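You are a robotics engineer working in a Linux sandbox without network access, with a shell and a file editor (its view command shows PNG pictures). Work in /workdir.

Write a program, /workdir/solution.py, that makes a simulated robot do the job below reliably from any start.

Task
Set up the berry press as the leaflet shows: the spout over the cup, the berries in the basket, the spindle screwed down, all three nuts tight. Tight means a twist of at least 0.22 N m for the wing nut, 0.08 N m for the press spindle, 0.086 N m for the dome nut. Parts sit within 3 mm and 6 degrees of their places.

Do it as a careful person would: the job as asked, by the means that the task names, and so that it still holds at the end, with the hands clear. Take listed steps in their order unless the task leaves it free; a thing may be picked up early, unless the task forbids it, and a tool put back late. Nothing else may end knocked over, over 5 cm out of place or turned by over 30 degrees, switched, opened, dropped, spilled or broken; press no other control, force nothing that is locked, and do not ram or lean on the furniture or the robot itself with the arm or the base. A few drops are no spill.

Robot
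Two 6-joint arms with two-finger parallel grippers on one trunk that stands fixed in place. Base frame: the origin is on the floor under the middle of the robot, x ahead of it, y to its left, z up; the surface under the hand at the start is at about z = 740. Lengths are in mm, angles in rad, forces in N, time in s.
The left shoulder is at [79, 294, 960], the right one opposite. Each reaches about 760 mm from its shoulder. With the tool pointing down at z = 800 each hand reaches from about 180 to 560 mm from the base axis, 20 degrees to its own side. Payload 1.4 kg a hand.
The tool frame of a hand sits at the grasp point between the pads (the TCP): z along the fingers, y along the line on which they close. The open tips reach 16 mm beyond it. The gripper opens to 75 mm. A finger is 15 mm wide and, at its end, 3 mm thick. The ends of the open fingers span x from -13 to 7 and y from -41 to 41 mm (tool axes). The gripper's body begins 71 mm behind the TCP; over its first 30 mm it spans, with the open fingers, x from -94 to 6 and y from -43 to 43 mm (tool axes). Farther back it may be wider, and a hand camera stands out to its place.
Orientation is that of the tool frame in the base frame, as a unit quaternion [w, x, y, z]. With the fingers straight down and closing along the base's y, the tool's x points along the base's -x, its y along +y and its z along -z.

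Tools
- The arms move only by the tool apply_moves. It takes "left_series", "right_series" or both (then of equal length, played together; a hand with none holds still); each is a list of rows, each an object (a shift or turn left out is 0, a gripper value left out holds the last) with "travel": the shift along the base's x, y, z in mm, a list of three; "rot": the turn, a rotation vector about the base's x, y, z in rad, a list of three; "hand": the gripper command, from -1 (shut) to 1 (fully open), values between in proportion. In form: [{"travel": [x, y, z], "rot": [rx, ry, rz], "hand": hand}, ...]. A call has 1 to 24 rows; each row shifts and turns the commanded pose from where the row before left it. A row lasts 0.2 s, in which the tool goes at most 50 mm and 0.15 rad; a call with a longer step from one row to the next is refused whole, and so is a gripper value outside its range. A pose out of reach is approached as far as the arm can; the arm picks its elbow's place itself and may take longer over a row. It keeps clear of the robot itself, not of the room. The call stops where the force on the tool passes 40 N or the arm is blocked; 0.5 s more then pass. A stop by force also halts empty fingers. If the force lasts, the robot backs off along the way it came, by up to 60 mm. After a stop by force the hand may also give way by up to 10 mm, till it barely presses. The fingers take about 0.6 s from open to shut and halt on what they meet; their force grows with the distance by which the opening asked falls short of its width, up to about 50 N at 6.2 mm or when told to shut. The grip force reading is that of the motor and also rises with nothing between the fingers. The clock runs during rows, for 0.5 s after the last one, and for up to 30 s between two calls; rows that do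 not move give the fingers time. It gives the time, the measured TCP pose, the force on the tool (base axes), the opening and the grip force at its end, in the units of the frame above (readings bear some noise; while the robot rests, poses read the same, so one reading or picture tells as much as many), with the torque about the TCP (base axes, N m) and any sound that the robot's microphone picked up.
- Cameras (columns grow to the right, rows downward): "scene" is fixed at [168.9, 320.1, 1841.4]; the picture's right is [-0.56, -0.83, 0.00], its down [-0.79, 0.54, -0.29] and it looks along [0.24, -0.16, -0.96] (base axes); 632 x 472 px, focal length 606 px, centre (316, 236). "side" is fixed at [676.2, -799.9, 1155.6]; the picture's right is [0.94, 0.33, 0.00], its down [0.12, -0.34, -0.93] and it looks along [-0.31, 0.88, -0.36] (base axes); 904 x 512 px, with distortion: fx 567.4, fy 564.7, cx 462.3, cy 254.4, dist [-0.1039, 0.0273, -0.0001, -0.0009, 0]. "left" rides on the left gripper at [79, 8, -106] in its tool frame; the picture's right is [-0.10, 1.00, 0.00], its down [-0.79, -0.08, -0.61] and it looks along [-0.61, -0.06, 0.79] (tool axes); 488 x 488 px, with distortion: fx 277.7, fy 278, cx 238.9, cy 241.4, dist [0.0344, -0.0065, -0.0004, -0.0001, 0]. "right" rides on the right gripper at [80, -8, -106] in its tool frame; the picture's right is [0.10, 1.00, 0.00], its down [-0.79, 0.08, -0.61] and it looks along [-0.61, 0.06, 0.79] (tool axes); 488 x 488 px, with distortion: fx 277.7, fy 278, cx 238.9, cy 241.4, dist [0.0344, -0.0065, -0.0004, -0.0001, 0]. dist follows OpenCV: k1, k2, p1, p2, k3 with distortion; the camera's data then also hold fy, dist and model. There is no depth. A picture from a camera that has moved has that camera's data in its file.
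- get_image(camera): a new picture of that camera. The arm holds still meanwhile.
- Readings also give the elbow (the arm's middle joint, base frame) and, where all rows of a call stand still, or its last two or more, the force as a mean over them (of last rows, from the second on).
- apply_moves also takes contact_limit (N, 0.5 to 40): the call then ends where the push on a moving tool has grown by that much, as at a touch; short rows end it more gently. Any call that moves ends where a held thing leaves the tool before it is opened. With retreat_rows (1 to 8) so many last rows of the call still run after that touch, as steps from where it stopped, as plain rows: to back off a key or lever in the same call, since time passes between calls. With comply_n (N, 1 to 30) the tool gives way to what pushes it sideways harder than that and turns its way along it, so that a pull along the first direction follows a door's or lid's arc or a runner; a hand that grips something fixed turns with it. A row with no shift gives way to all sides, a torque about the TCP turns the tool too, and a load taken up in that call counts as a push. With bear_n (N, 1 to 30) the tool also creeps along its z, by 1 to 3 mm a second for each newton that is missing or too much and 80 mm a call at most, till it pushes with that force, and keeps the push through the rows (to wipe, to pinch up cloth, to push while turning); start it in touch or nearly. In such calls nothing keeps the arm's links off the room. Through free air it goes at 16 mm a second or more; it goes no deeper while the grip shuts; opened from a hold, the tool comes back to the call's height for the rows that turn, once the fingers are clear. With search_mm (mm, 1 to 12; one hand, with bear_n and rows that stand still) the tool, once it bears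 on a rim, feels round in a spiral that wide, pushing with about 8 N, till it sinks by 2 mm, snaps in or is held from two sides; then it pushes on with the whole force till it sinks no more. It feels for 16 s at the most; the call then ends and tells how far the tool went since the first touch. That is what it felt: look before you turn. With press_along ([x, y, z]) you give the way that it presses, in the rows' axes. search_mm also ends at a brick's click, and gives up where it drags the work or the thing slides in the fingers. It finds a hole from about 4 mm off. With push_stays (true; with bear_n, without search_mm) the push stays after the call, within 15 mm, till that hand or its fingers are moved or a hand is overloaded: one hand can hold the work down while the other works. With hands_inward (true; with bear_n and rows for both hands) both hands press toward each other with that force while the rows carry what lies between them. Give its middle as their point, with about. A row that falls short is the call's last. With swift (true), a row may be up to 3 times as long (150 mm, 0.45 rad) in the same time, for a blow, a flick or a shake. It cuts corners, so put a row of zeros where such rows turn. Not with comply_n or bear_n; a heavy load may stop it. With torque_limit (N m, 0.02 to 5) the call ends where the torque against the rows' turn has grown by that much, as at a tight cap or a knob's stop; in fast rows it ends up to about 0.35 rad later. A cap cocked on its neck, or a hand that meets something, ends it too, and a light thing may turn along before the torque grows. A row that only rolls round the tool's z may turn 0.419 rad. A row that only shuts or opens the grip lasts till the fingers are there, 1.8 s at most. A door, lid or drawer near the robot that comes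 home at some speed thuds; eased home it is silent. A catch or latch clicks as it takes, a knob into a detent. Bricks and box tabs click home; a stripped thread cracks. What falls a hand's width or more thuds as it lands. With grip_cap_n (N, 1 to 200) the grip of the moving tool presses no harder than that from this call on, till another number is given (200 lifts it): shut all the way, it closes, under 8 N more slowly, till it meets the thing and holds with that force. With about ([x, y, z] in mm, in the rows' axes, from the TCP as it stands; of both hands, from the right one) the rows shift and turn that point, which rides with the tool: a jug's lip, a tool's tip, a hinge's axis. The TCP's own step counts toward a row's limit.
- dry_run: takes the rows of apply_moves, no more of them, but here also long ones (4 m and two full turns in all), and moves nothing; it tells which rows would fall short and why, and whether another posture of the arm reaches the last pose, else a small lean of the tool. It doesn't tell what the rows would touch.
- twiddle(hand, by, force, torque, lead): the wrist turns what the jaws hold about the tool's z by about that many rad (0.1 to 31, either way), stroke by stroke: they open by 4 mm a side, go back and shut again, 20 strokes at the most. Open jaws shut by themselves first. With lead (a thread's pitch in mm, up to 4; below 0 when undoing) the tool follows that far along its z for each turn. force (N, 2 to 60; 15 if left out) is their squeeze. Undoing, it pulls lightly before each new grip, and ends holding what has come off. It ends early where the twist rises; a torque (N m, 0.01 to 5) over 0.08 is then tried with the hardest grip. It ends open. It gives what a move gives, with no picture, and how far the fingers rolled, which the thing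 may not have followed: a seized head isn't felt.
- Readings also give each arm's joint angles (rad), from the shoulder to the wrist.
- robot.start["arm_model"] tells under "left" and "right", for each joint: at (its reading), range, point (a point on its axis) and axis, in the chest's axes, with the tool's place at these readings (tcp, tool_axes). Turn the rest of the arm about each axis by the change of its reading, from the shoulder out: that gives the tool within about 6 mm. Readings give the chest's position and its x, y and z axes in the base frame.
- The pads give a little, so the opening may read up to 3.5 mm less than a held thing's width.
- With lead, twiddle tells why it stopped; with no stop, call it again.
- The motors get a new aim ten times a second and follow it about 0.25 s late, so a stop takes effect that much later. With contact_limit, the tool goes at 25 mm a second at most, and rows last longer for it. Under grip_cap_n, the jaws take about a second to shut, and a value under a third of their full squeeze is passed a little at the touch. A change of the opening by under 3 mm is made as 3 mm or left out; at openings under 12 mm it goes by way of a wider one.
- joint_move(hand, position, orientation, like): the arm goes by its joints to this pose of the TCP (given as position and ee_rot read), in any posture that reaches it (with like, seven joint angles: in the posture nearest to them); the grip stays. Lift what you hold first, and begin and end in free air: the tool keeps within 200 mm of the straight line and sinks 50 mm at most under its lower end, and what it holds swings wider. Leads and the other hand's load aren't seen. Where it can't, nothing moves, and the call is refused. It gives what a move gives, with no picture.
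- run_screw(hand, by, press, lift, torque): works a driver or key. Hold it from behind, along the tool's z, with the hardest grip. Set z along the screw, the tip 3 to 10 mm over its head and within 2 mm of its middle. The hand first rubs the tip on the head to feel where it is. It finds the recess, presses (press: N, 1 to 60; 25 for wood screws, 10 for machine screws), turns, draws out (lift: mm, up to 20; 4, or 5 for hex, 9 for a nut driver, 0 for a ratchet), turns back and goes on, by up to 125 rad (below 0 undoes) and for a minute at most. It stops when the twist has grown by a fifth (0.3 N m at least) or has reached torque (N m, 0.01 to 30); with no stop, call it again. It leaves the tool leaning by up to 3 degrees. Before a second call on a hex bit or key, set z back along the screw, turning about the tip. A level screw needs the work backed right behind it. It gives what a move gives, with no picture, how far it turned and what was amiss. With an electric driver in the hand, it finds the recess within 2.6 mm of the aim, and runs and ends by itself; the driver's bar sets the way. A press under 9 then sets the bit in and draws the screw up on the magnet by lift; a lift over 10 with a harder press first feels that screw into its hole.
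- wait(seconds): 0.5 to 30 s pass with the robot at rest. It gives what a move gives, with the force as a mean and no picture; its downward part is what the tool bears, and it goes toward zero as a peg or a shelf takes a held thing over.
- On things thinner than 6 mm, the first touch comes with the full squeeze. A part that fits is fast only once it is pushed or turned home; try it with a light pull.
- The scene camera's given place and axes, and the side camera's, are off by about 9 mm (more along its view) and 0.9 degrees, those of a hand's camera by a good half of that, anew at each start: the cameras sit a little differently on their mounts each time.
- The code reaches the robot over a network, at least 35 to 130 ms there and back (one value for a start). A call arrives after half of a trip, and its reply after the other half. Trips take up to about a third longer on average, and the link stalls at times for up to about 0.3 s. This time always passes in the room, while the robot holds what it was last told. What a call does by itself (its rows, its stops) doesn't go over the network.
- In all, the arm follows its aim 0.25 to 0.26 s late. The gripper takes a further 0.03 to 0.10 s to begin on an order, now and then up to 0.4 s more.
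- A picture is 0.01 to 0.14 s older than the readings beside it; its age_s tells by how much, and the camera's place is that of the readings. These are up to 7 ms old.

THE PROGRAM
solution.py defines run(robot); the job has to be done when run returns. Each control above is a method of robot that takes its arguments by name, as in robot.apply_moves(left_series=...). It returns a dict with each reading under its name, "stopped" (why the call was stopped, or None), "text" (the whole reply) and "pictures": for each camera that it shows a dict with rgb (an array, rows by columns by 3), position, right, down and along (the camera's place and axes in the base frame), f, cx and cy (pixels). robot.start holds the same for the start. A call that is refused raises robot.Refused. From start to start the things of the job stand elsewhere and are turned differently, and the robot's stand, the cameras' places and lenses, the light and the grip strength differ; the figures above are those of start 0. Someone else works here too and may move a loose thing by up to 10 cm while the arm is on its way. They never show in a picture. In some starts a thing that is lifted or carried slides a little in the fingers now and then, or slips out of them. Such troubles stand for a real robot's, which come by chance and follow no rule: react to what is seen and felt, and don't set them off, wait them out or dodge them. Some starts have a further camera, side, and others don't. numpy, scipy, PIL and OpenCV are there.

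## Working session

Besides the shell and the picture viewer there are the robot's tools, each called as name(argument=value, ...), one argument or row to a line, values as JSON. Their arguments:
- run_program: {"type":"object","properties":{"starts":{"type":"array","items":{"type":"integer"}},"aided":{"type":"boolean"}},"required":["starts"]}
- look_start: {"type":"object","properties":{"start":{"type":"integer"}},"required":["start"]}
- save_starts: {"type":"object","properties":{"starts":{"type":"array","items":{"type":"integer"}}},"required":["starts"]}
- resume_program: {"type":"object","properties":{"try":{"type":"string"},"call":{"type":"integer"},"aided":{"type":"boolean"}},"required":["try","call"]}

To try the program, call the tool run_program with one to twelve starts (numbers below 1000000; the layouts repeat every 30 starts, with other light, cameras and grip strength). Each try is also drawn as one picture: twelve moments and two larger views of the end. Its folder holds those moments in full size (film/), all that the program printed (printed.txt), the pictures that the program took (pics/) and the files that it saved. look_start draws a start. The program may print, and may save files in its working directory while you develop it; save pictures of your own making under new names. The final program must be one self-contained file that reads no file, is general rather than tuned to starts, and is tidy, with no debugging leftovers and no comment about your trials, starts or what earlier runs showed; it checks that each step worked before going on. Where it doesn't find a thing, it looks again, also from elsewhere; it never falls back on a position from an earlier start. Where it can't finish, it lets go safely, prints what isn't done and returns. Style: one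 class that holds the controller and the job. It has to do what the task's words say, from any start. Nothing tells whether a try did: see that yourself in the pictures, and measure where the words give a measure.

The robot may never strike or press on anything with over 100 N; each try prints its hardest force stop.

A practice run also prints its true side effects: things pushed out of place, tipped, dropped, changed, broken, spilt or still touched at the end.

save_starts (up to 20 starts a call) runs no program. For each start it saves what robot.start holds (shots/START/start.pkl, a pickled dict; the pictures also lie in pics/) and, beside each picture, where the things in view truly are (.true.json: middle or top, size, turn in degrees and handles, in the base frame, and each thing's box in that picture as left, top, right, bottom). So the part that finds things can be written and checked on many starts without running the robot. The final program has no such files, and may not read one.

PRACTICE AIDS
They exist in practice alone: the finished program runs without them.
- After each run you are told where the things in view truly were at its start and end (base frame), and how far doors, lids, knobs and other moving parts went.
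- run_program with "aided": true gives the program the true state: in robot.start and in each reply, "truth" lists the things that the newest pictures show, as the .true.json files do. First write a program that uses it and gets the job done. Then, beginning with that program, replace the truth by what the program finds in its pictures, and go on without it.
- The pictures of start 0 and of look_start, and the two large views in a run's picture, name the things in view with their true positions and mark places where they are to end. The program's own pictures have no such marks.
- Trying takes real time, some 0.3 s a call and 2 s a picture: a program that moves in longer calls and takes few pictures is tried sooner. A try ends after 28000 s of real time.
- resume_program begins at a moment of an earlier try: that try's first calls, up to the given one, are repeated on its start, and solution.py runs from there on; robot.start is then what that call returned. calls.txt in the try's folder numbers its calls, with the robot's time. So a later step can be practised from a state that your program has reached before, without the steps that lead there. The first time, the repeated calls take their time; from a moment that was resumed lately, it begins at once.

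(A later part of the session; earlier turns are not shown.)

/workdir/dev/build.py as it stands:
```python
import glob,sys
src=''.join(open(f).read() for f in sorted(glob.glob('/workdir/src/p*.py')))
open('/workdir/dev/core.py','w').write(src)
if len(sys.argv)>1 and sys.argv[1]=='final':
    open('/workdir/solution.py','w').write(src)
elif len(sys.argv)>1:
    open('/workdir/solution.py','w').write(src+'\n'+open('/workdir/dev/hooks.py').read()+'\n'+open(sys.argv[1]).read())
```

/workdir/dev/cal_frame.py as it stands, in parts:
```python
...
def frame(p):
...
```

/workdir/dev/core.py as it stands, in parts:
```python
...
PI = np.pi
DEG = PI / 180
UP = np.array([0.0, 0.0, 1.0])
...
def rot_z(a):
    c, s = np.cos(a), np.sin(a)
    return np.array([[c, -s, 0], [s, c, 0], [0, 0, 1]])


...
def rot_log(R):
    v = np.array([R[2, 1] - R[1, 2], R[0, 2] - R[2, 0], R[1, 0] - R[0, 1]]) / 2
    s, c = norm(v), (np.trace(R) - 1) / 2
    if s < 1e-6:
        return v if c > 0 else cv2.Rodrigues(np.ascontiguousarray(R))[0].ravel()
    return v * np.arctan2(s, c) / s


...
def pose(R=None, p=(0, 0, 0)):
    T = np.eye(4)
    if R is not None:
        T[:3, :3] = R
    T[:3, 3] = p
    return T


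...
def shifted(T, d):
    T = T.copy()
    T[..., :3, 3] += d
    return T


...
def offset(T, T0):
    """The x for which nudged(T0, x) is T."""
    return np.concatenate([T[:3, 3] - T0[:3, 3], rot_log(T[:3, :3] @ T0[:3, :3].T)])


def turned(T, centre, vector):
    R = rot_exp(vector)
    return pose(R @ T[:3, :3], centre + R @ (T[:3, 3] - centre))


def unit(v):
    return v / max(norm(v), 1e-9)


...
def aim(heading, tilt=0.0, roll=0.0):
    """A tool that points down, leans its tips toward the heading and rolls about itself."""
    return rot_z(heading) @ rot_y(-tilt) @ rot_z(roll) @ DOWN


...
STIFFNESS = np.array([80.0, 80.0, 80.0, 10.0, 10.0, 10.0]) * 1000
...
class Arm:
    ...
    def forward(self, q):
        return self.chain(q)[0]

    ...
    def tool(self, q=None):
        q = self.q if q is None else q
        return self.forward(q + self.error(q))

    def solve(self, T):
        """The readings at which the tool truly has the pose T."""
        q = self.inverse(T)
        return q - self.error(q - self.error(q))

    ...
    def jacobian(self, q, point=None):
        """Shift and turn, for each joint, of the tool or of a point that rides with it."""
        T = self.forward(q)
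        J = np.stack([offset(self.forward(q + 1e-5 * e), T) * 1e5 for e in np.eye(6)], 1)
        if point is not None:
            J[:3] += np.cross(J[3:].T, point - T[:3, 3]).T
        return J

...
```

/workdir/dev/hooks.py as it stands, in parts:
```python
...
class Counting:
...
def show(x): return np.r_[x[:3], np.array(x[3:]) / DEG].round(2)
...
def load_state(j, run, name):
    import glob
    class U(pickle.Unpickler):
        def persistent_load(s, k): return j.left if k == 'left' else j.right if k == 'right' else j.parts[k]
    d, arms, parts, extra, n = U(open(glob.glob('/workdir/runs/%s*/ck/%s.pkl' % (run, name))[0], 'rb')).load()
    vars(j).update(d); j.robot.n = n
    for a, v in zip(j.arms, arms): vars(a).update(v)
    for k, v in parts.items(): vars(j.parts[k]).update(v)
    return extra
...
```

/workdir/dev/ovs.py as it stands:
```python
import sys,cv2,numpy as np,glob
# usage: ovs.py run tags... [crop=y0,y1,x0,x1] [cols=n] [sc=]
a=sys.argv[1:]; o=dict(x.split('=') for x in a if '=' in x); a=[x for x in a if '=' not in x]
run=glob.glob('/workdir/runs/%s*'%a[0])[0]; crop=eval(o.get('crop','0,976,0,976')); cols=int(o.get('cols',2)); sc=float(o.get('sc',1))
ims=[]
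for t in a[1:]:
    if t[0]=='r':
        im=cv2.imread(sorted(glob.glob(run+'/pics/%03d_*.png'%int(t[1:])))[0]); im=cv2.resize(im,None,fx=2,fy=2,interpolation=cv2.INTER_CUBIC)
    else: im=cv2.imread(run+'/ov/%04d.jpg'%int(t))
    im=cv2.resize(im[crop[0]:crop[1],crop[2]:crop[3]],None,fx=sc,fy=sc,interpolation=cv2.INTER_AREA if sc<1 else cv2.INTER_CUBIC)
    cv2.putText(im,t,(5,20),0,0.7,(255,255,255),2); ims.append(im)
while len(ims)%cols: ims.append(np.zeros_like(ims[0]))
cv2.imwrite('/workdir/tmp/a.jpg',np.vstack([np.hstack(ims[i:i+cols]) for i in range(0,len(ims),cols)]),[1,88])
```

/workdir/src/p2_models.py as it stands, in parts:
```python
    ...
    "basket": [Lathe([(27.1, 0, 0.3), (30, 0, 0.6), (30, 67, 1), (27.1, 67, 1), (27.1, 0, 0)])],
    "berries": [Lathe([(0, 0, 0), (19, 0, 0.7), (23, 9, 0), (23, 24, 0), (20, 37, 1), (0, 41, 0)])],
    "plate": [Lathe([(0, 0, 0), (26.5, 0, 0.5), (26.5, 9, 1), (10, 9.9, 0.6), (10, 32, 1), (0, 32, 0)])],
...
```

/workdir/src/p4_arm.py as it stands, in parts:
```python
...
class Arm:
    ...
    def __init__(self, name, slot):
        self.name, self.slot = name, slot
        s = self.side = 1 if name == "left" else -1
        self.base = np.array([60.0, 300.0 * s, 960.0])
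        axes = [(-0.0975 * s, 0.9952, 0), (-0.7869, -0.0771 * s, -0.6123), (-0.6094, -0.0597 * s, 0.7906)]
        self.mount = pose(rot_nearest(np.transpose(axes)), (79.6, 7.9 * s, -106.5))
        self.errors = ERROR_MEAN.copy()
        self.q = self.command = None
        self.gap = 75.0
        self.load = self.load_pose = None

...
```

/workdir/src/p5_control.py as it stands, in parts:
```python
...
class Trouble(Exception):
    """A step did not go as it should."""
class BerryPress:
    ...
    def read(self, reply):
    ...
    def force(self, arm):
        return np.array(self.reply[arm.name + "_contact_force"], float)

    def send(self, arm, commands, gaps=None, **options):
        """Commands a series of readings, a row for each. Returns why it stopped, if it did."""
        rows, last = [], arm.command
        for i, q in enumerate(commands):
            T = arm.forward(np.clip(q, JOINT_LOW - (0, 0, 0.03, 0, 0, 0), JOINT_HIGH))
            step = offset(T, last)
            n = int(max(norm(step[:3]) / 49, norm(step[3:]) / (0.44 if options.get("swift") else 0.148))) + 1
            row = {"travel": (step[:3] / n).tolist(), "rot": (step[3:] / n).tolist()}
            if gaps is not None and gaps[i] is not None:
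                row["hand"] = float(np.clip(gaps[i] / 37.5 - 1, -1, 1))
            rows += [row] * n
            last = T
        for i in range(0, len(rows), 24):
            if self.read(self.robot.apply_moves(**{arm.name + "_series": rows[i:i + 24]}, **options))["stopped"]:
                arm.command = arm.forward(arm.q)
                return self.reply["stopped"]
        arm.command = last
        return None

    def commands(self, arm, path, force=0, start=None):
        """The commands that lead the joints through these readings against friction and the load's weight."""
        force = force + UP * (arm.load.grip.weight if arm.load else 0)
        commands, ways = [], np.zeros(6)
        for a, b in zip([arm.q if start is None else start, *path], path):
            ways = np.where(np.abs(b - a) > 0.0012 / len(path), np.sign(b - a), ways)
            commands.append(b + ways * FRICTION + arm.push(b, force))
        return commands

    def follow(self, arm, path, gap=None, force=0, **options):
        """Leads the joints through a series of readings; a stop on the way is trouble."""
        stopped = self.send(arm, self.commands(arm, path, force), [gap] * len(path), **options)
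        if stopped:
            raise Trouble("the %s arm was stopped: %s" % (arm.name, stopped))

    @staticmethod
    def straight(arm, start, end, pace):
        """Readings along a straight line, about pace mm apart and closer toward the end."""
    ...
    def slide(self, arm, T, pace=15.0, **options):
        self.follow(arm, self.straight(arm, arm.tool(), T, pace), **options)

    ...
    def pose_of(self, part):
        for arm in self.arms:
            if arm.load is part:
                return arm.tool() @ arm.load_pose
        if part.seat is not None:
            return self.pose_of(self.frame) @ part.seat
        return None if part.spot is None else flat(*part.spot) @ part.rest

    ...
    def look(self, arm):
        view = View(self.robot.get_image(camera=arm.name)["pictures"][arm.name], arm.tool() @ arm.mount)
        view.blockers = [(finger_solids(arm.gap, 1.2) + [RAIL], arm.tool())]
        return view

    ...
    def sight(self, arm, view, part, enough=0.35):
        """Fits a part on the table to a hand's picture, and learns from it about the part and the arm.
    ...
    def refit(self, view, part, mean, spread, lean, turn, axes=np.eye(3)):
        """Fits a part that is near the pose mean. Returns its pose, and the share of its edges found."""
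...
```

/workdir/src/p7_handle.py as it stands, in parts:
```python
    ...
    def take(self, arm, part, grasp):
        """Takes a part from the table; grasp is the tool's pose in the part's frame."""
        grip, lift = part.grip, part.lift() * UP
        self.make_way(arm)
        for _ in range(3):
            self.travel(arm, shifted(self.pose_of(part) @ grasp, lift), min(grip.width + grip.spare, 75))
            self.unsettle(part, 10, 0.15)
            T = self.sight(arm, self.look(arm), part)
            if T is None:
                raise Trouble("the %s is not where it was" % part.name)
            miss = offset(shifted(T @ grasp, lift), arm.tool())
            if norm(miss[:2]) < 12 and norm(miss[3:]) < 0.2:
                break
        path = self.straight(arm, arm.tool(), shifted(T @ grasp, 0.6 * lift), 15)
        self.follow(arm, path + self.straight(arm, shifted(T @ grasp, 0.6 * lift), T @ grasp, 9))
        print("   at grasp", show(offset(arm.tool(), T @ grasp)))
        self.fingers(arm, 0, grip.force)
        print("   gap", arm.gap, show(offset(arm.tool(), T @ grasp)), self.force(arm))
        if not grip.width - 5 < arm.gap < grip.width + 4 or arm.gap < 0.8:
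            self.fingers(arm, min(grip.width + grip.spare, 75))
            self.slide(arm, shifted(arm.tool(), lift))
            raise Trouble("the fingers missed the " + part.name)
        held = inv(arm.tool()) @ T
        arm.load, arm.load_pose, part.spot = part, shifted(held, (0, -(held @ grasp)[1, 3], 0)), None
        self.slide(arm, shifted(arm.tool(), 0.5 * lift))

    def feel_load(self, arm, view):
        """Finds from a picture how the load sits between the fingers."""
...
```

```bash
cd /workdir && tail -n +9 runs/016_start3/out.txt | cut -c1-200 | grep -v "frame'"; echo; grep -E "peck|PLAN|SEAT|second|gap" runs/016_start33/out.txt | cut -c1-200
```

```text
   see 0020 frame share 0.63 chi 1.4 [-0.95  1.92  0.1   0.15 -0.06  0.18]
[ 0.43 -0.05 -0.15  0.12  0.62 -3.48  0.6  -0.02 -0.   -0.11] [350.42  71.29  -0.05]
CHECKPOINT cal call 20 t 29.4
PLAN cup left last lean 15 [ 0.86  0.73  1.62  0.58  1.43 -0.77] 29.4
   see 0023 cup share 0.69 chi 0.9 [-1.26  2.69 -2.94  0.18  0.25 -0.18]
   at grasp [ 0.79  0.68  1.12  0.08 -0.21  0.03]
   gap 45.8 [-0.11  0.47  0.33  0.08 -0.21  0.03] [ 0.5 -0.5  0.7]
   see 0028 frame share 0.69 chi 2.1 [-1.07 -2.11  0.23 -0.27 -0.04  0.08]
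   see 0028 cup share 0.50 chi 0.0 [ 0.02 -0.81 -0.23  0.96 -0.23  0.  ]
   line up [-0.54  0.86 -5.78 -0.95  0.22  0.53]
CHECKPOINT cup call 28 t 46.6
   peck (0, 0) [ 0.65 -0.12  0.65 -0.03 -0.1   0.26] below entry 2.9 [-0.1 -2.1  4.3]
   peck (1.5, 0) [ 2.15 -0.01  0.25 -0.13 -0.07 -0.07] below entry 3.3 [-1.9  1.3  4.7]
   peck (-1.5, 0) [-0.33 -0.81  0.63 -0.03 -0.28  0.12] below entry 2.9 [1.5 0.5 4.2]
   peck (0, 1.5) [ 1.53  0.58  0.46 -0.21 -0.15 -0.06] below entry 3.0 [ 0.  -0.6  3.9]
   peck (0, -1.5) [-0.09 -2.59  0.32 -0.19 -0.3  -0.04] below entry 3.2 [0.4 0.4 5. ]
   peck (3, 0) [ 2.54 -0.01  0.48 -0.13  0.23 -0.27] below entry 3.0 [-1.   0.1  4.7]
   peck (-3, 0) [-1.81 -1.73  2.07 -0.02  0.04  0.08] below entry 1.4 [ 1.9 -2.7  5. ]
   peck (0, 3) [ 2.02  1.55  2.57 -0.47 -0.24 -0.13] below entry 0.9 [-0.4  0.3  3.1]
   peck (0, -3) [-0.09 -2.69  1.92  0.22 -0.04  0.09] below entry 1.6 [-1.3  1.3  4.7]
   peck [ 1.1 -0.5] [ 2.39 -1.59  1.92 -0.04 -0.15 -0.06] below entry 1.6 [ 0.3 -0.3  5.7]
   peck [ 1.2 -0.5] [ 2.27 -1.    1.56 -0.12  0.12  0.07] below entry 1.9 [-1.4  0.4  5.1]
   peck [ 1.4 -0.8] [ 1.52 -2.68  2.01 -0.01 -0.11  0.18] below entry 1.5 [-0.8  0.   3.3]
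   peck [ 0.8 -0.3] [ 1.57 -0.61  1.75 -0.12 -0.04  0.09] below entry 1.8 [-0.9 -0.1  5.6]
   peck [-0.1 -1. ] [ 0.7  -1.9   1.83 -0.02 -0.1   0.26] below entry 1.7 [-1.7  1.5  3.9]
   peck [-0.3 -0.9] [ 2.4  -1.98  1.62 -0.28 -0.2   0.11] below entry 1.9 [-0.2 -0.3  5.2]
   peck [-0.8 -0.3] [ 0.81 -2.39  1.51 -0.27 -0.38 -0.03] below entry 2.0 [-0.5  2.2  4.1]
   peck [ 1.  -0.8] [ 2.69 -1.79  1.84 -0.12  0.07 -0.25] below entry 1.7 [-0.8 -0.1  3.8]
   peck [1.6 0.1] [ 2.7  -1.88  1.83 -0.04  0.01 -0.08] below entry 1.7 [0.  0.5 4.3]
   peck [ 1.2 -0.4] [ 1.42 -3.08  1.83 -0.02  0.04  0.08] below entry 1.7 [-0.8  0.6  4.5]
   peck [ 1.2 -0.5] [ 2.69 -1.79  1.34 -0.2   0.02 -0.08] below entry 2.2 [-1.9  1.2  3.8]
   peck [ 1.2 -1.1] [ 1.42 -3.17  1.41 -0.03 -0.14 -0.06] below entry 2.1 [-0.3  0.3  4.7]
   second [ 1.43 -3.27  1.32 -0.11 -0.06 -0.07] [0.1 0.9 4.6]
   see 0053 frame share 0.70 chi 1.4 [ 0.6  -1.79  0.49 -0.32 -0.15 -0.04]
   see 0053 cup share 0.64 chi 0.0 [ 1.65 -0.03  0.39  0.47  0.19 -0.  ]
   SEAT [ 1.65  0.06  0.38  0.46  0.21 -0.  ]
   TRUE {'name': 'enamel juice cup', 'centre': [347.0, -20.0, 769.0], 'yaw': 149.0, 'tilt': 0, 'foot_top_z': [752.0, 786.0]}
CHECKPOINT cup_done call 54 t 95.9
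PLAN pan left last lean 15 [0.61 0.35 2.08 0.51 1.8  0.78] 95.9
   see 0056 pan share 0.48 chi 1.7 [-1.41  5.51 -0.91 -0.17 -0.12 -1.34]
   at grasp [-0.28  0.08 -0.74 -0.18  0.06 -0.01]
   gap 3.2 [-0.78 -0.62 -0.56  0.05  0.18 -0.02] [-3.4  0.   1.4]
   see 0061 frame share 0.73 chi 5.2 [-1.58 -1.41 -0.29 -0.09 -0.15 -0.06]
   see 0061 pan share 0.67 chi 0.0 [-0.07  0.73 -1.06 -1.59  0.63  0.02]
   line up [-1.68 -2.85 -3.    0.69 -1.32 -0.13]
   see 0063 frame share 0.70 chi 2.9 [-0.76 -1.26  0.07 -0.06 -0.16 -0.02]
   see 0063 pan share 0.67 chi 0.0 [-0.01 -0.02 -0.   -0.13  0.07  0.  ]
   line up [-0.27 -0.35 -1.12 -0.21 -0.17  0.28]
CHECKPOINT pan call 63 t 113.0
   peck (0, 0) [-0.69 -0.39 -0.39  0.41  0.29  0.  ] below entry 6.7 [0.1 0.3 1.8]
   peck (1.5, 0) [ 0.98  1.6  -0.59  0.5   0.43 -0.1 ] below entry 6.9 [-0.7 -0.3  4. ]
   peck (-1.5, 0) [-1.1   0.19 -0.5   0.21  0.04 -0.04] below entry 6.8 [ 1.2 -0.3  1.5]
   peck (0, 1.5) [ 0.67  2.27 -0.58  0.17  0.27 -0.16] below entry 6.9 [-1.3 -0.4  3.1]
   peck (0, -1.5) [-0.69 -0.47 -0.34  0.59 -0.03 -0.11] below entry 6.6 [0.4 0.6 2.3]
   peck (3, 0) [ 2.19  1.22 -0.59  0.49  0.54 -0.1 ] below entry 6.9 [-0.6 -0.5  2.6]
   peck (-3, 0) [-4.23  1.73  5.06  0.84  0.59  0.07] below entry 1.2 [1.7 0.6 7.2]
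   peck (0, 3) [ 1.48  2.27 -0.49  0.07  0.14 -0.18] below entry 6.8 [ 0.6 -0.5  1.1]
   peck (0, -3) [ 0.24 -1.44  1.64  0.7  -0.01 -0.09] below entry 4.7 [0.9 0.7 1. ]
   peck [0.4 1. ] [ 0.67  1.89 -0.58  0.5   0.43 -0.1 ] below entry 6.9 [-1.8  0.3  1.8]
   second [ 0.77  1.89 -0.88  0.39  0.41 -0.12] [-1.1 -1.3  6.7]
   see 0077 frame share 0.70 chi 1.0 [-0.39 -0.21  0.44  0.   -0.09  0.01]
   see 0077 pan share 0.69 chi 0.0 [-0.51  0.71 -0.19  0.14  0.26 -0.  ]
   SEAT [-0.54  0.69 -0.19  0.13  0.26 -0.  ]
   TRUE {'name': 'spouted juice pan', 'centre': [349.0, 57.0, 802.0], 'yaw': -3.0, 'tilt': 0, 'foot_top_z': [792.0, 812.0]}
CHECKPOINT pan_done call 78 t 138.8
PLAN disc left last lean 15 [ 0.69  0.46  1.92  0.54  1.45 -0.68] 138.8
   see 0080 disc share 0.65 chi 3.1 [-3.68  2.52 -1.5   0.2   0.36 -0.35]
   at grasp [ 1.13 -0.32 -0.44  0.06  0.21  0.11]
   gap 51.2 [ 1.04 -1.01 -0.34  0.07  0.2   0.02] [-2.2  0.9  0.4]
   see 0085 frame share 0.69 chi 3.8 [ 0.89  0.94 -0.34 -0.09  0.15  0.22]
   see 0085 disc share 0.60 chi 0.0 [ 0.35 -1.87 -0.46 -0.28  0.03  0.  ]
   line up [-0.57  4.37 -4.93  0.37 -0.23 -0.1 ]
   see 0087 frame share 0.67 chi 5.5 [ 1.16  1.56 -0.33  0.04  0.18  0.23]
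   see 0087 disc share 0.66 chi 0.0 [ 0.01 -0.45 -0.36 -0.32 -0.03  0.  ]
   line up [-4.24  2.58 -2.69  0.84  0.43 -0.12]
   see 0089 frame share 0.68 chi 0.6 [-0.16  0.02 -0.34  0.02  0.14 -0.09]
   see 0089 disc share 0.62 chi 0.0 [ 0.02 -0.15 -0.06 -0.12 -0.11  0.  ]
   line up [-3.84  1.14 -2.05  0.44  0.49 -0.18]
CHECKPOINT disc call 90 t 154.5
   peck (0, 0) [ 1.3  -1.92  4.02 -0.17  0.01 -0.03] below entry 2.8 [ 0.4 -0.1  4.3]
   peck (1.5, 0) [ 4.61 -1.59  5.76  0.01 -0.12  0.07] below entry 1.0 [ 0.6 -1.1  8.5]
   peck (-1.5, 0) [ 0.09 -2.61 -0.65  0.14  0.4   0.09] below entry 7.4 [-1.2  1.7  5.8]
   peck (0, 1.5) [ 1.97 -0.26  3.16 -0.28  0.25  0.02] below entry 3.6 [-1.2 -1.7  4.3]
   peck (0, -1.5) [ 1.23 -3.78  4.21  0.23  0.34  0.19] below entry 2.6 [-0.6  1.2  4.6]
   peck (3, 0) [ 6.82 -2.06  5.86 -0.02  0.03 -0.02] below entry 0.9 [ 0.6 -1.   6.8]
   peck (-3, 0) [-0.71 -2.22 -0.48  0.1  -0.02  0.06] below entry 7.3 [-0.7 -0.6  1.6]
   peck (0, 3) [ 2.36 -0.06  4.08 -0.24  0.48 -0.16] below entry 2.7 [-1.5 -0.6  4.4]
   peck (0, -3) [ 2.58 -6.04  5.98 -0.07  0.13  0.04] below entry 0.8 [0.  0.9 6. ]
   peck [-0.3 -2.4] [ 2.72 -2.68  4.69  0.24  0.2   0.36] below entry 2.1 [-0.4  0.   4.2]
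   peck [-0.2 -2.3] [ 2.38 -5.74  5.96 -0.05 -0.08 -0.27] below entry 0.8 [ 0.1 -0.4  6.3]
   peck [-0.2 -2.6] [ 4.26 -4.53  5.75  0.1   0.    0.22] below entry 1.0 [-0.4  0.1  6.7]
   peck [-0.2 -2.3] [ 1.67 -5.55  5.9   0.07  0.26 -0.3 ] below entry 0.9 [-0.3  0.8  7.7]
   peck [ 0.1 -2.4] [ 5.19 -5.81  5.64 -0.07 -0.01  0.3 ] below entry 1.2 [ 1.2 -0.5  7.6]
   peck [ 0.  -3.9] [ 3.8  -6.89  5.82  0.21 -0.1  -0.1 ] below entry 1.0 [-0.1  1.2  6.2]
   peck [-1.2 -3. ] [ 3.08 -5.54  5.77  0.02  0.1   0.36] below entry 1.0 [0.2 0.2 6.3]
   peck [-0.2 -1.1] [ 1.98 -2.1  -0.95  0.03  0.45  0.01] below entry 7.7 [-0.3 -0.4  2.8]
   second [ 2.61 -3.46 -0.97  0.34  0.64 -0.16] [-4.7  2.7  6.5]
   see 0111 frame share 0.71 chi 2.6 [ 0.52  0.62  0.58 -0.09  0.14  0.16]
   see 0111 disc share 0.77 chi 0.0 [ 2.18 -2.12 -0.45  0.12 -0.04 -0.  ]
   SEAT [ 2.27 -2.02 -0.45  0.12 -0.03  0.  ]
   TRUE {'name': 'grooved drain disc', 'centre': [352.0, 72.0, 801.0], 'yaw': 134.0, 'tilt': 0, 'foot_top_z': [796.0, 806.0]}
CHECKPOINT disc_done call 112 t 195.2
PLAN basket left last lean 15 [0.7  0.39 1.87 0.62 1.7  0.35] 195.2
   see 0114 basket share 0.58 chi 4.9 [-20.17   0.07  -0.86   0.01   0.36  -0.56]
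   see 0116 basket share 0.60 chi 1.0 [-0.88 -0.3  -0.16  0.22  0.14 -0.22]
   at grasp [ 1.92 -1.91 -1.27  0.04 -0.01  0.15]
   gap 59.2 [ 2.99 -4.89 -2.05 -0.14  0.22  0.12] [ 0.  -0.1  0.6]
   see 0121 frame share 0.66 chi 1.3 [-0.48 -0.43  0.63 -0.03 -0.05 -0.09]
   see 0121 basket share 0.66 chi 0.0 [ 0.12  0.49 -0.63  0.87  0.29 -0.  ]
   line up [-3.69  2.81 -2.96 -1.1  -0.66 -0.12]
   see 0123 frame share 0.64 chi 3.4 [ 0.77  0.32  1.22 -0.18 -0.06  0.1 ]
   see 0123 basket share 0.64 chi 0.0 [ 0.13  0.06 -0.1   0.07 -0.02 -0.  ]
   line up [-2.1   2.76  4.   -0.49 -0.51  0.3 ]
   see 0125 frame share 0.66 chi 2.3 [ 0.95  0.58  0.86 -0.06 -0.12  0.23]
   see 0125 basket share 0.65 chi 0.0 [ 0.01 -0.04  0.01 -0.01 -0.01 -0.  ]
   line up [-3.9   1.89  2.86 -0.26 -0.23 -0.02]
CHECKPOINT basket call 126 t 214.7
   peck (0, 0) [ 7.65 -4.19  5.61 -0.39 -0.96  0.18] below entry 3.6 [-0.2  0.   3.3]
   peck (1.5, 0) [ 4.56 -1.66  3.37  0.29  0.47  0.04] below entry 5.8 [-0.2 -0.1  3.4]
   peck (-1.5, 0) [ 1.86 -2.27  2.57  0.39  0.35  0.17] below entry 6.6 [0.5 0.2 4.2]
   peck (0, 1.5) [ 4.26 -1.27  2.35  0.13  0.13  0.01] below entry 6.9 [ 0.4 -0.4  2.9]
   peck (0, -1.5) [ 4.83 -4.7   5.25  0.29 -0.34  0.27] below entry 3.9 [-0.8 -0.3  2.8]
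   peck (3, 0) [ 5.88 -2.43  3.13  0.28  0.36  0.04] below entry 6.1 [-0.9  0.1  3.8]
   peck (-3, 0) [ 2.2  -3.35  2.7   0.07 -0.45 -0.  ] below entry 6.5 [-0.9  2.1  1.7]
   peck (0, 3) [ 4.25 -0.18  2.83  0.21 -0.12  0.03] below entry 6.4 [0.1 0.  2.5]
   peck (0, -3) [ 6.88 -7.05  6.82  0.06 -0.44  0.11] below entry 2.4 [ 0.6 -0.5  5.3]
   peck [ 3.8 -1.9] [ 8.84 -4.67  6.45  0.1  -0.09  0.01] below entry 2.8 [ 0.  -0.1  5.3]
   peck [ 3.7 -2. ] [ 6.65 -6.17  6.4   0.07  0.26 -0.23] below entry 2.8 [1.  0.4 5.8]
   peck [ 4.1 -1.7] [ 8.93 -4.06  6.34  0.47  0.09  0.05] below entry 2.9 [-0.9 -0.2  5. ]
   peck [ 3.9 -2.1] [ 7.36 -6.46  6.38  0.17  0.25 -0.1 ] below entry 2.8 [1.4 0.2 5.2]
   peck [ 4.1 -1.9] [ 8.94 -4.66  6.06  0.25  0.12  0.02] below entry 3.1 [ 1.8 -0.8  4.6]
   peck [ 3.6 -1. ] [ 6.62 -4.88  4.1   0.28  0.35  0.02] below entry 5.1 [ 1.3 -0.4  3.9]
   second [ 7.53 -5.36  2.98  0.4   0.33  0.04] [-3.4  3.2  7.2]
   see 0145 frame share 0.66 chi 0.7 [ 0.59 -0.36  0.22 -0.19 -0.08  0.09]
   see 0145 basket share 0.61 chi 0.0 [-2.9   1.98  0.58 -0.2  -0.42  0.  ]
   SEAT [-2.99  1.84  0.59 -0.18 -0.42 -0.  ]
   TRUE {'name': 'perforated press basket', 'centre': [349.0, 73.0, 830.0], 'yaw': 171.0, 'tilt': 0, 'foot_top_z': [796.0, 864.0]}
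CHECKPOINT basket_done call 146 t 251.1
PLAN berries left last lean 15 [ 0.68  0.39  1.73  0.91  1.37 -1.21] 251.1
   see 0148 berries share 0.35 chi 1.5 [-7.18  9.39  0.4   0.05 -0.03  0.09]
   see 0150 berries share 0.32 chi 0.1 [ 1.47 -0.15  0.22  0.03 -0.03  0.01]
the berries is not where it was
   MOVED berries [468.   419.    -1.27]
PLAN berries left last lean 15 [ 0.68  0.39  1.73  0.91  1.37 -1.21] 262.1
   see 0155 berries share 0.31 chi 0.5 [-6.59  2.19  0.18  0.03 -0.    0.03]
the berries is not where it was
   MOVED berries [468.   419.    -1.27]
PLAN berries left last lean 15 [ 0.68  0.39  1.73  0.91  1.37 -1.21] 270.7
   see 0160 berries share 0.31 chi 0.7 [-6.97  2.21  0.44  0.04 -0.05  0.05]
the berries is not where it was
   MOVED berries [468.   419.    -1.27]
PLAN berries left last lean 15 [ 0.68  0.39  1.73  0.91  1.37 -1.21] 279.2
   see 0165 berries share 0.33 chi 1.0 [-7.72  2.65  0.59  0.05 -0.06  0.07]
the berries is not where it was
   MOVED berries [468.   419.    -1.27]
PLAN berries left last lean 15 [ 0.68  0.39  1.73  0.91  1.37 -1.21] 287.8
   see 0170 berries share 0.32 chi 0.7 [-7.01  2.51  0.31  0.03 -0.03  0.03]
the berries is not where it was
   MOVED berries [468.   419.    -1.27]

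PLAN cup left last lean 15 [ 0.86  0.73  1.63  0.58  1.43 -0.77] 29.6
   gap 45.8 [-1.07  0.66  1.43  0.22 -0.19  0.08] [ 2.2 -1.3 -0.3]
   peck (0, 0) [-0.16  0.38  2.49 -0.1  -0.14 -0.03] below entry 1.0 [-0.4  0.8  4.5]
   peck (1.5, 0) [ 1.54  0.49  2.5  -0.03  0.1  -0.06] below entry 1.0 [-0.1  0.   4.1]
   peck (-1.5, 0) [-2.06  0.38  2.69  0.24 -0.12  0.13] below entry 0.8 [-1.1  0.7  5.3]
   peck (0, 1.5) [ 0.7   2.16  2.32 -0.03  0.12  0.1 ] below entry 1.2 [ 0.7 -0.4  4.5]
   peck (0, -1.5) [-0.54 -0.5   2.56  0.23 -0.12  0.13] below entry 0.9 [0.  1.  5.6]
   peck (3, 0) [ 2.22  1.29  2.39  0.13  0.1  -0.05] below entry 1.1 [-1.4  0.3  4.1]
   peck (-3, 0) [-1.38 -2.69  3.33 -0.33 -0.52  0.08] below entry 0.2 [-0.6  0.   3. ]
   peck (0, 3) [ 0.62  1.45  3.41 -0.54 -0.25 -0.19] below entry 0.1 [-0.5  1.8  5.7]
   peck (0, -3) [-1.41 -1.7   3.59  0.24  0.19 -0.07] below entry -0.1 [-1.6  1.5  4.5]
   peck [0.1 0.4] [ 2.21 -2.27  2.82 -0.44 -0.46 -0.  ] below entry 0.7 [ 0.6 -0.4  2.2]
   second [ 2.11 -2.76  2.72 -0.27 -0.31 -0.1 ] [-5.1  5.2  5.5]
   SEAT [ 1.53 -1.28  0.81  0.64  0.18 -0.  ]
PLAN pan left last lean 15 [0.6  0.35 2.08 0.5  1.8  0.78] 73.2
   gap 3.0 [-0.58 -0.38  2.28 -0.03  0.25 -0.28] [-4.7 -0.5 -0.2]
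   peck (0, 0) [-0.47 -0.24  0.46  0.69 -0.   -0.35] below entry 5.8 [0.9 0.7 2.1]
   peck (1.5, 0) [ 0.62  1.31  0.41  0.28  0.19 -0.29] below entry 5.9 [ 0.  -1.3  2.1]
   peck (-1.5, 0) [-1.76 -0.68  0.33  0.16  0.18 -0.07] below entry 6.0 [0.  0.4 2.9]
   peck (0, 1.5) [ 0.02  1.2   0.41  0.18  0.04 -0.19] below entry 5.9 [-0.6 -0.8  1.1]
   peck (0, -1.5) [-1.45 -1.65  0.41  0.41  0.22 -0.15] below entry 5.9 [-0.6 -0.2  2.2]
   peck (3, 0) [ 1.21  1.32  0.33  0.56  0.68 -0.11] below entry 6.0 [-0.7 -0.7  2.5]
   peck (-3, 0) [-5.6   2.03  6.07  0.85  0.38 -0.08] below entry 0.2 [0.1 3.2 4.8]
   peck (0, 3) [-0.52  5.41  5.95  0.56  0.33 -0.01] below entry 0.4 [-1.1  1.3  7. ]
   peck (0, -3) [-0.85 -2.03  0.4   0.52  0.35 -0.24] below entry 5.9 [-0.2  0.9  1.6]
   peck [-0.4 -0.1] [-0.59  0.92  0.4   0.63  0.24 -0.24] below entry 5.9 [-0.5 -0.6  2.6]
   second [-0.49  0.93  0.19  0.63  0.24 -0.24] [ 0.4 -0.8  5.8]
   SEAT [-0.71  0.63 -0.27  0.16  0.07  0.31]
PLAN disc left last lean 15 [ 0.69  0.46  1.92  0.54  1.45 -0.67] 115.4
   gap 49.9 [-0.13 -0.12  0.52  0.27 -0.18 -0.05] [-0.4  1.2 -0.1]
   peck (0, 0) [ 1.19 -0.32  4.09 -0.13 -0.19 -0.12] below entry 2.7 [-0.7  0.6  4.8]
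   peck (1.5, 0) [ 2.3  -1.    4.4  -0.08  0.1   0.18] below entry 2.4 [-1.  -0.4  4. ]
   peck (-1.5, 0) [ 0.01 -1.72  4.02 -0.3  -0.02  0.02] below entry 2.8 [-0.6  1.   3.5]
   peck (0, 1.5) [ 2.09  0.07  4.5  -0.4  -0.16 -0.2 ] below entry 2.3 [-0.5 -0.1  3.1]
   peck (0, -1.5) [ 1.14 -3.36  4.56 -0.11 -0.14  0.2 ] below entry 2.2 [-0.3  0.8  3.2]
   peck (3, 0) [ 5.43 -2.35  5.57 -0.41  0.02 -0.14] below entry 1.2 [-0.6 -0.1  6.1]
   peck (-3, 0) [-1.22 -0.14  5.95  0.38  0.52  0.39] below entry 0.8 [ 1.8 -0.6  7.3]
   peck (0, 3) [ 1.87  1.16  5.4  -0.07 -0.08  0.04] below entry 1.4 [-0.1  0.6  6.7]
   peck (0, -3) [ 1.55 -4.82  4.76  0.25  0.29 -0.08] below entry 2.0 [-1.   0.9  4.7]
   peck [ 1.4 -1.9] [ 4.24 -3.14  5.47 -0.17  0.16  0.01] below entry 1.3 [ 1.  -0.7  5.6]
   peck [ 1.3 -1.8] [ 3.85 -3.53  5.44  0.02  0.06  0.35] below entry 1.4 [-1.   1.6  5.6]
   peck [ 1.5 -1.6] [ 3.84 -3.44  5.57 -0.17  0.16  0.01] below entry 1.2 [ 0.1 -0.3  5.8]
   peck [ 2.  -1.6] [ 4.15 -3.92  5.64  0.09  0.11  0.02] below entry 1.2 [-0.1  0.7  5.9]
   peck [ 1.1 -1.3] [ 4.23 -2.55  5.67 -0.17  0.16  0.01] below entry 1.1 [-0.1 -1.1  6. ]
   peck [ 3.7 -2.2] [ 5.96 -4.48  5.7   0.18  0.06  0.19] below entry 1.1 [0.4 0.6 4.8]
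   peck [ 2.6 -1.9] [ 6.45 -3.41  5.43 -0.08  0.09  0.02] below entry 1.4 [-0.2 -0.3  4.9]
   peck [ 1.7 -0.4] [ 3.02 -2.45  5.57  0.3   0.35 -0.25] below entry 1.2 [-0.2  0.   6.1]
   peck [ 2.5 -0.1] [ 6.02 -1.75  5.66 -0.19  0.18  0.26] below entry 1.1 [-0.7  1.3  6.5]
   peck [0.3 0.6] [ 3.92 -1.85  5.75  0.25  0.12 -0.06] below entry 1.1 [-0.1  0.8  6.6]
   peck [3.  0.9] [ 8.02 -1.43  5.52 -0.17 -0.01  0.03] below entry 1.3 [0.8 0.4 6.6]
   peck [1.2 0.4] [ 4.02 -1.75  5.55  0.24  0.15  0.19] below entry 1.2 [ 0.2 -0.5  6.7]
   second [ 5.4  -0.76  5.16  0.14  0.21  0.18] [-3.9  3.   9. ]
   SEAT [ 1.21  0.56  0.08 -0.15  0.09 -0.  ]
PLAN basket left last lean 15 [0.69 0.38 1.88 0.61 1.7  0.35] 179.8
   gap 59.1 [ 4.64 -4.13  0.    0.01  0.35 -0.17] [-1.7  0.2  0. ]
   peck (0, 0) [ 4.3  -0.76  1.56  0.1   0.1   0.  ] below entry 7.6 [0.1 0.1 0.3]
   peck (1.5, 0) [ 3.08 -0.96  0.5   0.67  0.73 -0.03] below entry 8.7 [0.1 0.3 0.2]
   peck (-1.5, 0) [ 0.31 -2.47  1.61  0.31  0.43 -0.21] below entry 7.6 [ 0.4 -0.9 -0.9]
   peck (0, 1.5) [ 6.74 -1.84  4.22 -0.56 -0.4   0.03] below entry 5.0 [ 0.2 -0.7 -0.3]
   peck (0, -1.5) [ 4.23 -3.23  1.86  0.02  0.24 -0.01] below entry 7.3 [ 0.7  1.2 -0.3]
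   peck (3, 0) [ 8.85 -2.    5.48  0.06 -0.12  0.01] below entry 3.7 [-0.7 -0.4  3.7]
   peck (-3, 0) [ 3.33 -2.65  1.94 -0.29 -0.29 -0.04] below entry 7.3 [0.6 0.7 0.7]
   peck (0, 3) [ 5.1  -0.49  2.21 -0.49  0.18  0.04] below entry 7.0 [-0.9 -1.   0.2]
   peck (0, -3) [ 3.96 -4.79  2.12  0.25  0.1  -0.09] below entry 7.1 [ 0.4  0.2 -0.4]
   peck [ 2.6 -1.4] [ 7.26 -3.69  4.91  0.14  0.22 -0.11] below entry 4.3 [ 0.6 -0.1  2.4]
   peck [ 2.5 -1.4] [ 6.64 -3.18  2.1   0.37  0.19 -0.08] below entry 7.1 [0.  0.1 2.4]
   second [ 7.53 -2.6   1.76  0.18  0.69  0.02] [-3.6  1.9  7.2]
   SEAT [-1.46  0.2   0.74 -0.11 -0.69 -0.  ]
PLAN berries left last lean 25 [ 0.61  0.29  1.89  0.71  1.24 -0.99] 227.9
PLAN berries left last lean 25 [ 0.61  0.29  1.89  0.71  1.24 -0.99] 237.4
PLAN berries left last lean 25 [ 0.61  0.29  1.89  0.71  1.24 -0.99] 245.7
PLAN berries left last lean 25 [ 0.61  0.29  1.89  0.71  1.24 -0.99] 254.0
PLAN berries left last lean 25 [ 0.61  0.29  1.89  0.71  1.24 -0.99] 262.3
```

```bash
cd /workdir && cat > dev/t_b.py <<'EOF'
def run(robot):
    robot = Counting(robot); j = BerryPress(robot); arm = j.left
    T = pose(aim(-0.7, 15 * DEG), (350, 72, 950)); 
    def cmd_err():
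        w = np.r_[j.force(arm), np.array(j.reply['left_moment']) * 1000]
        qc = arm.q - arm.jacobian(arm.q).T @ w / STIFFNESS
        return offset(arm.forward(qc), arm.command)
    j.slide(arm, T, 40)
    r = robot.dry_run(left_series=[{'travel': [0, 0, 1]}]); print(r)
    r = robot.dry_run(left_series=[{'travel': [900, 0, 0]}]); print(r['text'])
    for blk in range(4):
        res = []; ce = []
        for k in range(12):
            j.follow(arm, [arm.solve(shifted(T, h * UP)) for h in (11, 16, 13, 10, 8, 6, 2.5, 0)])
            res.append(offset(arm.tool(), T)); ce.append(cmd_err())
        print('res', show(np.mean(res, 0)), show(np.std(res, 0)), 'cmd', show(np.mean(ce, 0)), show(np.std(ce, 0)), robot.t)
    C = arm.forward(arm.solve(shifted(T, 5 * UP))); v = rot_log(C[:3, :3]); a = norm(v)
    r = j.read(robot.joint_move(hand='left', position=C[:3, 3].tolist(), orientation=[np.cos(a / 2), *(np.sin(a / 2) * v / a)], like=j.reply['left_joint angles'])); arm.command = C
    print(r['text'][-400:], robot.t)
    for blk in range(1):
        res = []; ce = []
        for k in range(12):
            j.follow(arm, [arm.solve(shifted(T, h * UP)) for h in (11, 16, 13, 10, 8, 6, 2.5, 0)])
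            res.append(offset(arm.tool(), T)); ce.append(cmd_err())
        print('res', show(np.mean(res, 0)), show(np.std(res, 0)), 'cmd', show(np.mean(ce, 0)), show(np.std(ce, 0)), robot.t)
EOF
python3 dev/build.py dev/t_b.py
```

```text
(no output)
```

run_program(
  starts=[3],
  aided=true,
)

```text
start 3: the program ran to its end; ended at 133 s after 64 calls; force stops 0; side effects: none; picture: runs/017_start3/film.png
truly, at the start (base frame, mm): berry press frame middle [349.0, 38.0, 830.0], turned -3.0 degrees; enamel juice cup middle [533.0, 85.0, 757.0], turned -149.0 degrees; spouted juice pan middle [486.0, 301.0, 750.0], turned -91.0 degrees; grooved drain disc middle [346.0, 197.0, 745.0], turned 151.0 degrees; perforated press basket middle [282.0, 436.0, 774.0], turned -135.0 degrees; muslin berry parcel middle [468.0, 419.0, 761.0], turned -73.0 degrees; pressing plate middle [450.0, -276.0, 756.0], turned 24.0 degrees; press yoke middle [547.0, -153.0, 750.0], turned 107.0 degrees; cross handle middle [637.0, 37.0, 745.0], turned 99.0 degrees; wing nut middle [590.0, -360.0, 750.0], turned 31.0 degrees; wing nut middle [252.0, -229.0, 750.0], turned -120.0 degrees; press spindle middle [680.0, -113.0, 751.0], turned 18.0 degrees; dome nut middle [378.0, -286.0, 750.0], turned 36.0 degrees; spindle holder middle [445.0, -110.0, 753.0], turned -90.0 degrees; leaflet middle [723.0, 338.0, 873.0], turned -89.0 degrees
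truly, at the end (base frame, mm): berry press frame middle [349.0, 38.0, 830.0], turned -3.0 degrees; enamel juice cup middle [533.0, 85.0, 757.0], turned -149.0 degrees; spouted juice pan middle [486.0, 301.0, 750.0], turned -91.0 degrees; grooved drain disc middle [346.0, 197.0, 745.0], turned 151.0 degrees; perforated press basket middle [282.0, 436.0, 774.0], turned -135.0 degrees; muslin berry parcel middle [468.0, 419.0, 761.0], turned -73.0 degrees; pressing plate middle [450.0, -276.0, 756.0], turned 24.0 degrees; press yoke middle [547.0, -153.0, 750.0], turned 107.0 degrees; cross handle middle [637.0, 37.0, 745.0], turned 99.0 degrees; wing nut middle [590.0, -360.0, 750.0], turned 31.0 degrees; wing nut middle [252.0, -229.0, 750.0], turned -120.0 degrees; press spindle middle [680.0, -113.0, 751.0], turned 18.0 degrees; dome nut middle [378.0, -286.0, 750.0], turned 36.0 degrees; spindle holder middle [445.0, -110.0, 753.0], turned -90.0 degrees
```

```bash
cd /workdir && cat runs/017*/out.txt | cut -c1-900
```

```text
{'stopped': None, 'text': 'every row is in reach', 'every row is in reach': '', 'truth': [{'name': 'berry press frame', 'centre': [349.0, 38.0, 830.0], 'size': [210.0, 188.0, 181.0], 'yaw': -3.0, 'tilt': 0, 'foot_top_z': [740.0, 921.0]}, {'name': 'enamel juice cup', 'centre': [533.0, 85.0, 757.0], 'size': [48.0, 46.0, 34.0], 'yaw': -149.0, 'tilt': 0, 'foot_top_z': [740.0, 774.0]}, {'name': 'spouted juice pan', 'centre': [486.0, 301.0, 750.0], 'size': [100.0, 132.0, 20.0], 'yaw': -91.0, 'tilt': 0, 'foot_top_z': [740.0, 760.0]}, {'name': 'grooved drain disc', 'centre': [346.0, 197.0, 745.0], 'size': [53.0, 53.0, 10.0], 'yaw': 151.0, 'tilt': 0, 'foot_top_z': [740.0, 750.0]}, {'name': 'perforated press basket', 'centre': [282.0, 436.0, 774.0],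 'size': [60.0, 60.0, 68.0], 'yaw': -135.0, 'tilt': 0, 'foot_top_z': [740.0, 808.0]}, {'name': 'muslin berry parcel', 'centre': [468.0, 419.0, 761.0], 
left hand would fall short: row 1 (row 1: joint 4 at its end (1 is at the shoulder); short by 745.0 mm and 0.0 rad; no clear posture reaches the last pose from here)
res [ 0.41 -0.37 -0.08  0.16  0.08  0.02] [0.72 0.83 0.81 0.08 0.13 0.24] cmd [-2.31  2.06  2.39  0.5   0.44 -0.02] [3.91 3.49 2.17 0.85 0.96 0.2 ] 28.8
res [ 1.25 -0.82 -0.36  0.12  0.08  0.01] [0.58 0.85 0.56 0.14 0.1  0.26] cmd [ 1.14 -1.24  3.81 -0.23 -0.27  0.04] [5.23 3.06 1.45 0.73 1.19 0.37] 54.9
res [ 2.   -1.06 -0.73  0.18  0.13  0.08] [0.64 0.83 0.68 0.15 0.06 0.18] cmd [-0.99  2.68  1.85  0.82  0.53  0.09] [5.97 4.92 2.32 1.09 1.44 0.25] 80.8
res [ 3.02 -1.8  -0.28  0.19  0.11  0.01] [0.83 0.81 0.44 0.1  0.1  0.2 ] cmd [ 1.99 -1.79  3.21 -0.01  0.   -0.  ] [3.9  3.07 1.67 0.75 0.97 0.26] 106.7
ight_position: [309.9, -243.0, 973.7]
right_ee_rot: [0.002, -0.001, 1.0, 0.004]
right_contact_force: [0.0, -0.3, 0.3]
right_moment: [0.0, 0.02, -0.01]
right_finger_gap: 75.0
right_grasp_force: 0.0
right_joint angles: [0.187, 0.099, 0.0, 1.745, 1.292, 1.564, 0.187]
right_elbow: [105.2, -290.9, 1223.0]
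chest position: [-0.1, 0.1, 960.1]
chest axes: [[1.0, 0.0, 0.0], [0.0, 1.0, 0.0], [0.0, 0.0, 1.0]] 107.5
res [ 0.16 -0.23 -0.4   0.13  0.07 -0.03] [1.05 0.78 0.86 0.09 0.14 0.33] cmd [-1.46  1.03  2.13  0.24  0.18 -0.04] [4.39 4.22 1.93 0.98 1.13 0.21] 133.4
```

```bash
cd /workdir
python3 dev/ovs.py 016_start3 150 111 145 85 crop=150,650,250,750 cols=4
```

```text
(no output)
```

View /workdir/tmp/a.jpg

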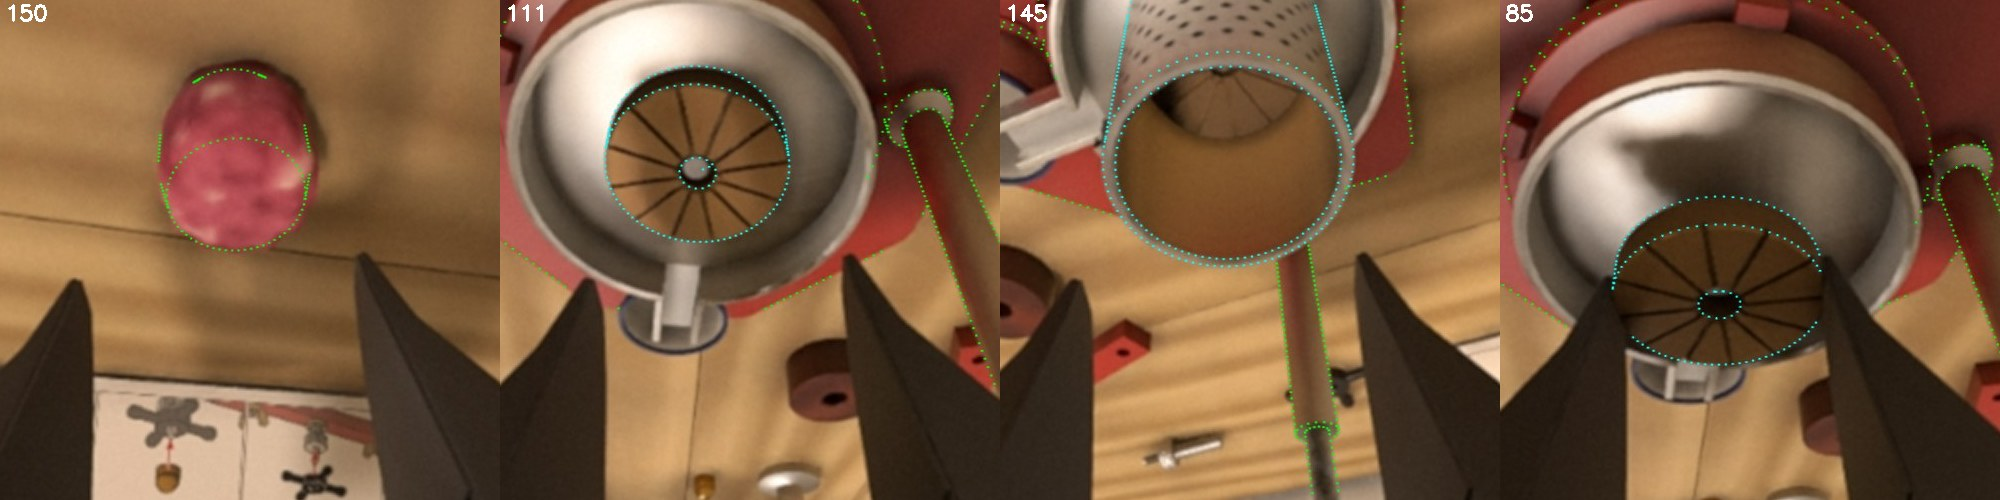

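```bash
cd /workdir && python3 - <<'EOF'
s=open('src/p5_control.py').read()
s=s.replace('''    def commands(self''','''    def resync(self, arm):
        """The robot's commanded pose creeps from call to call; this sets it to what it is meant to be."""
        v = rot_log(arm.command[:3, :3])
        turn = [float(np.cos(norm(v) / 2)), *(np.sin(norm(v) / 2) * unit(v)).tolist()]
        try:
            self.read(self.robot.joint_move(hand=arm.name, position=arm.command[:3, 3].tolist(), orientation=turn,
                                            like=self.reply[arm.name + "_joint angles"]))
            arm.calls = 0
        except self.robot.Refused:
            pass

    def commands(self''')
s=s.replace('''        for i in range(0, len(rows), 24):
''','''        for i in range(0, len(rows), 24):
            arm.calls += 1
''')
open('src/p5_control.py','w').write(s)
s=open('src/p4_arm.py').read()
s=s.replace("        self.gap = 75.0\n","        self.gap, self.calls = 75.0, 0\n")
open('src/p4_arm.py','w').write(s)
s=open('src/p6_plan.py').read()
s=s.replace('''            raise Trouble("the %s arm was stopped: %s" % (arm.name, stopped))
''','''            raise Trouble("the %s arm was stopped: %s" % (arm.name, stopped))
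        if arm.calls > 5:
            self.resync(arm)
''')
open('src/p6_plan.py','w').write(s)
s=open('src/p2_models.py').read()
s=s.replace("(20, 37, 1), (0, 41, 0)","(20, 37, 0.3), (0, 41, 0)")
open('src/p2_models.py','w').write(s)
s=open('src/p7_handle.py').read()
s=s.replace("T = self.sight(arm, self.look(arm), part)","T = self.sight(arm, self.look(arm), part, 0.2 if part.kind == 'berries' else 0.35)")
open('src/p7_handle.py','w').write(s)
EOF
cat > dev/t_b.py <<'EOF'
def peck(j, arm, tool, entry, d, deep=5):
    goal = shifted(tool, (*d, 0)); now = arm.tool()
    if offset(now, tool)[2] < entry + 3:
        j.follow(arm, [arm.solve(shifted(now, (entry + h - offset(now, tool)[2]) * UP)) for h in (3, 9)]); j.resync(arm)
    j.follow(arm, [arm.solve(shifted(goal, (entry + h) * UP)) for h in (11, 7, 4, 1.5, -0.5, -deep / 2 - 0.5, -deep)])
    return offset(arm.tool(), tool)
def wiggle(j, arm, R, F, rock=0):
    T = arm.tool(); c = j.pose_of(arm.load)[:3, 3]; path = []
    for k in range(1, 24):
        r = min(k / 17, (23 - k) / 3, 1); u = rot_z(k * 2 * PI / 6.5)[:, 0]
        path.append(arm.solve(shifted(turned(T, c, rock * DEG * r * u), R * r * u)))
    j.follow(arm, path, force=-F * UP)
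def run(robot):
    robot = Counting(robot); j = BerryPress(robot); e = load_state(j, '016_start3/', 'disc') if 0 else load_state(j, '016_start3', 'disc')
    arm, goal, entry, tool = e['arm'], e['goal'], e['entry'], e['tool']; j.resync(arm)
    pan = j.parts['pan']
    for rep in range(2):
        j.slide(arm, shifted(tool, (entry + 22) * UP)); j.slide(arm, shifted(tool, (entry + 10) * UP), 4)
        view = j.look(arm); frame = j.sight(arm, view, j.frame, 0.25); j.feel_load(arm, view)
        T, share = j.refit(view, pan, frame @ pan.seat, (1.5, 1.5, 0.7), 0.005, 0.01)
        tool = pose(frame[:3, :3], T[:3, 3]) @ pose(goal[:3, :3], (0, 0, 4.2)) @ inv(arm.load_pose); print('tool', show(offset(tool, e['tool'])))
    for mode in ('none', 'A', 'B', 'D', 'E'):
        for d in [(0, 0), (2, 0), (-2, 0), (0, 2), (0, -2), (2.5, 2.5)]:
            x = peck(j, arm, tool, entry, d if mode != 'none' else np.array(d) / 2); t = robot.t
            if mode == 'A': wiggle(j, arm, 4, 2)
            if mode == 'B': wiggle(j, arm, 7, 3)
            if mode == 'D': wiggle(j, arm, 2, 3, 2)
            if mode == 'E': wiggle(j, arm, 5, 0.5)
            print(mode, d, show(x)[:3], show(offset(arm.tool(), tool)), j.force(arm), arm.gap)
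EOF
sed -i "s#glob.glob('/workdir/runs/%s\*/ck#sorted(glob.glob('/workdir/runs/%s*/ck#; s#(run, name))\[0\]#(run, name)))[0]#" dev/hooks.py; grep -n "glob.glob" dev/hooks.py; python3 dev/build.py dev/t_b.py
```

```text
57:    d, arms, parts, extra, n = U(open(sorted(glob.glob('/workdir/runs/%s*/ck/%s.pkl' % (run, name)))[0], 'rb')).load()
```

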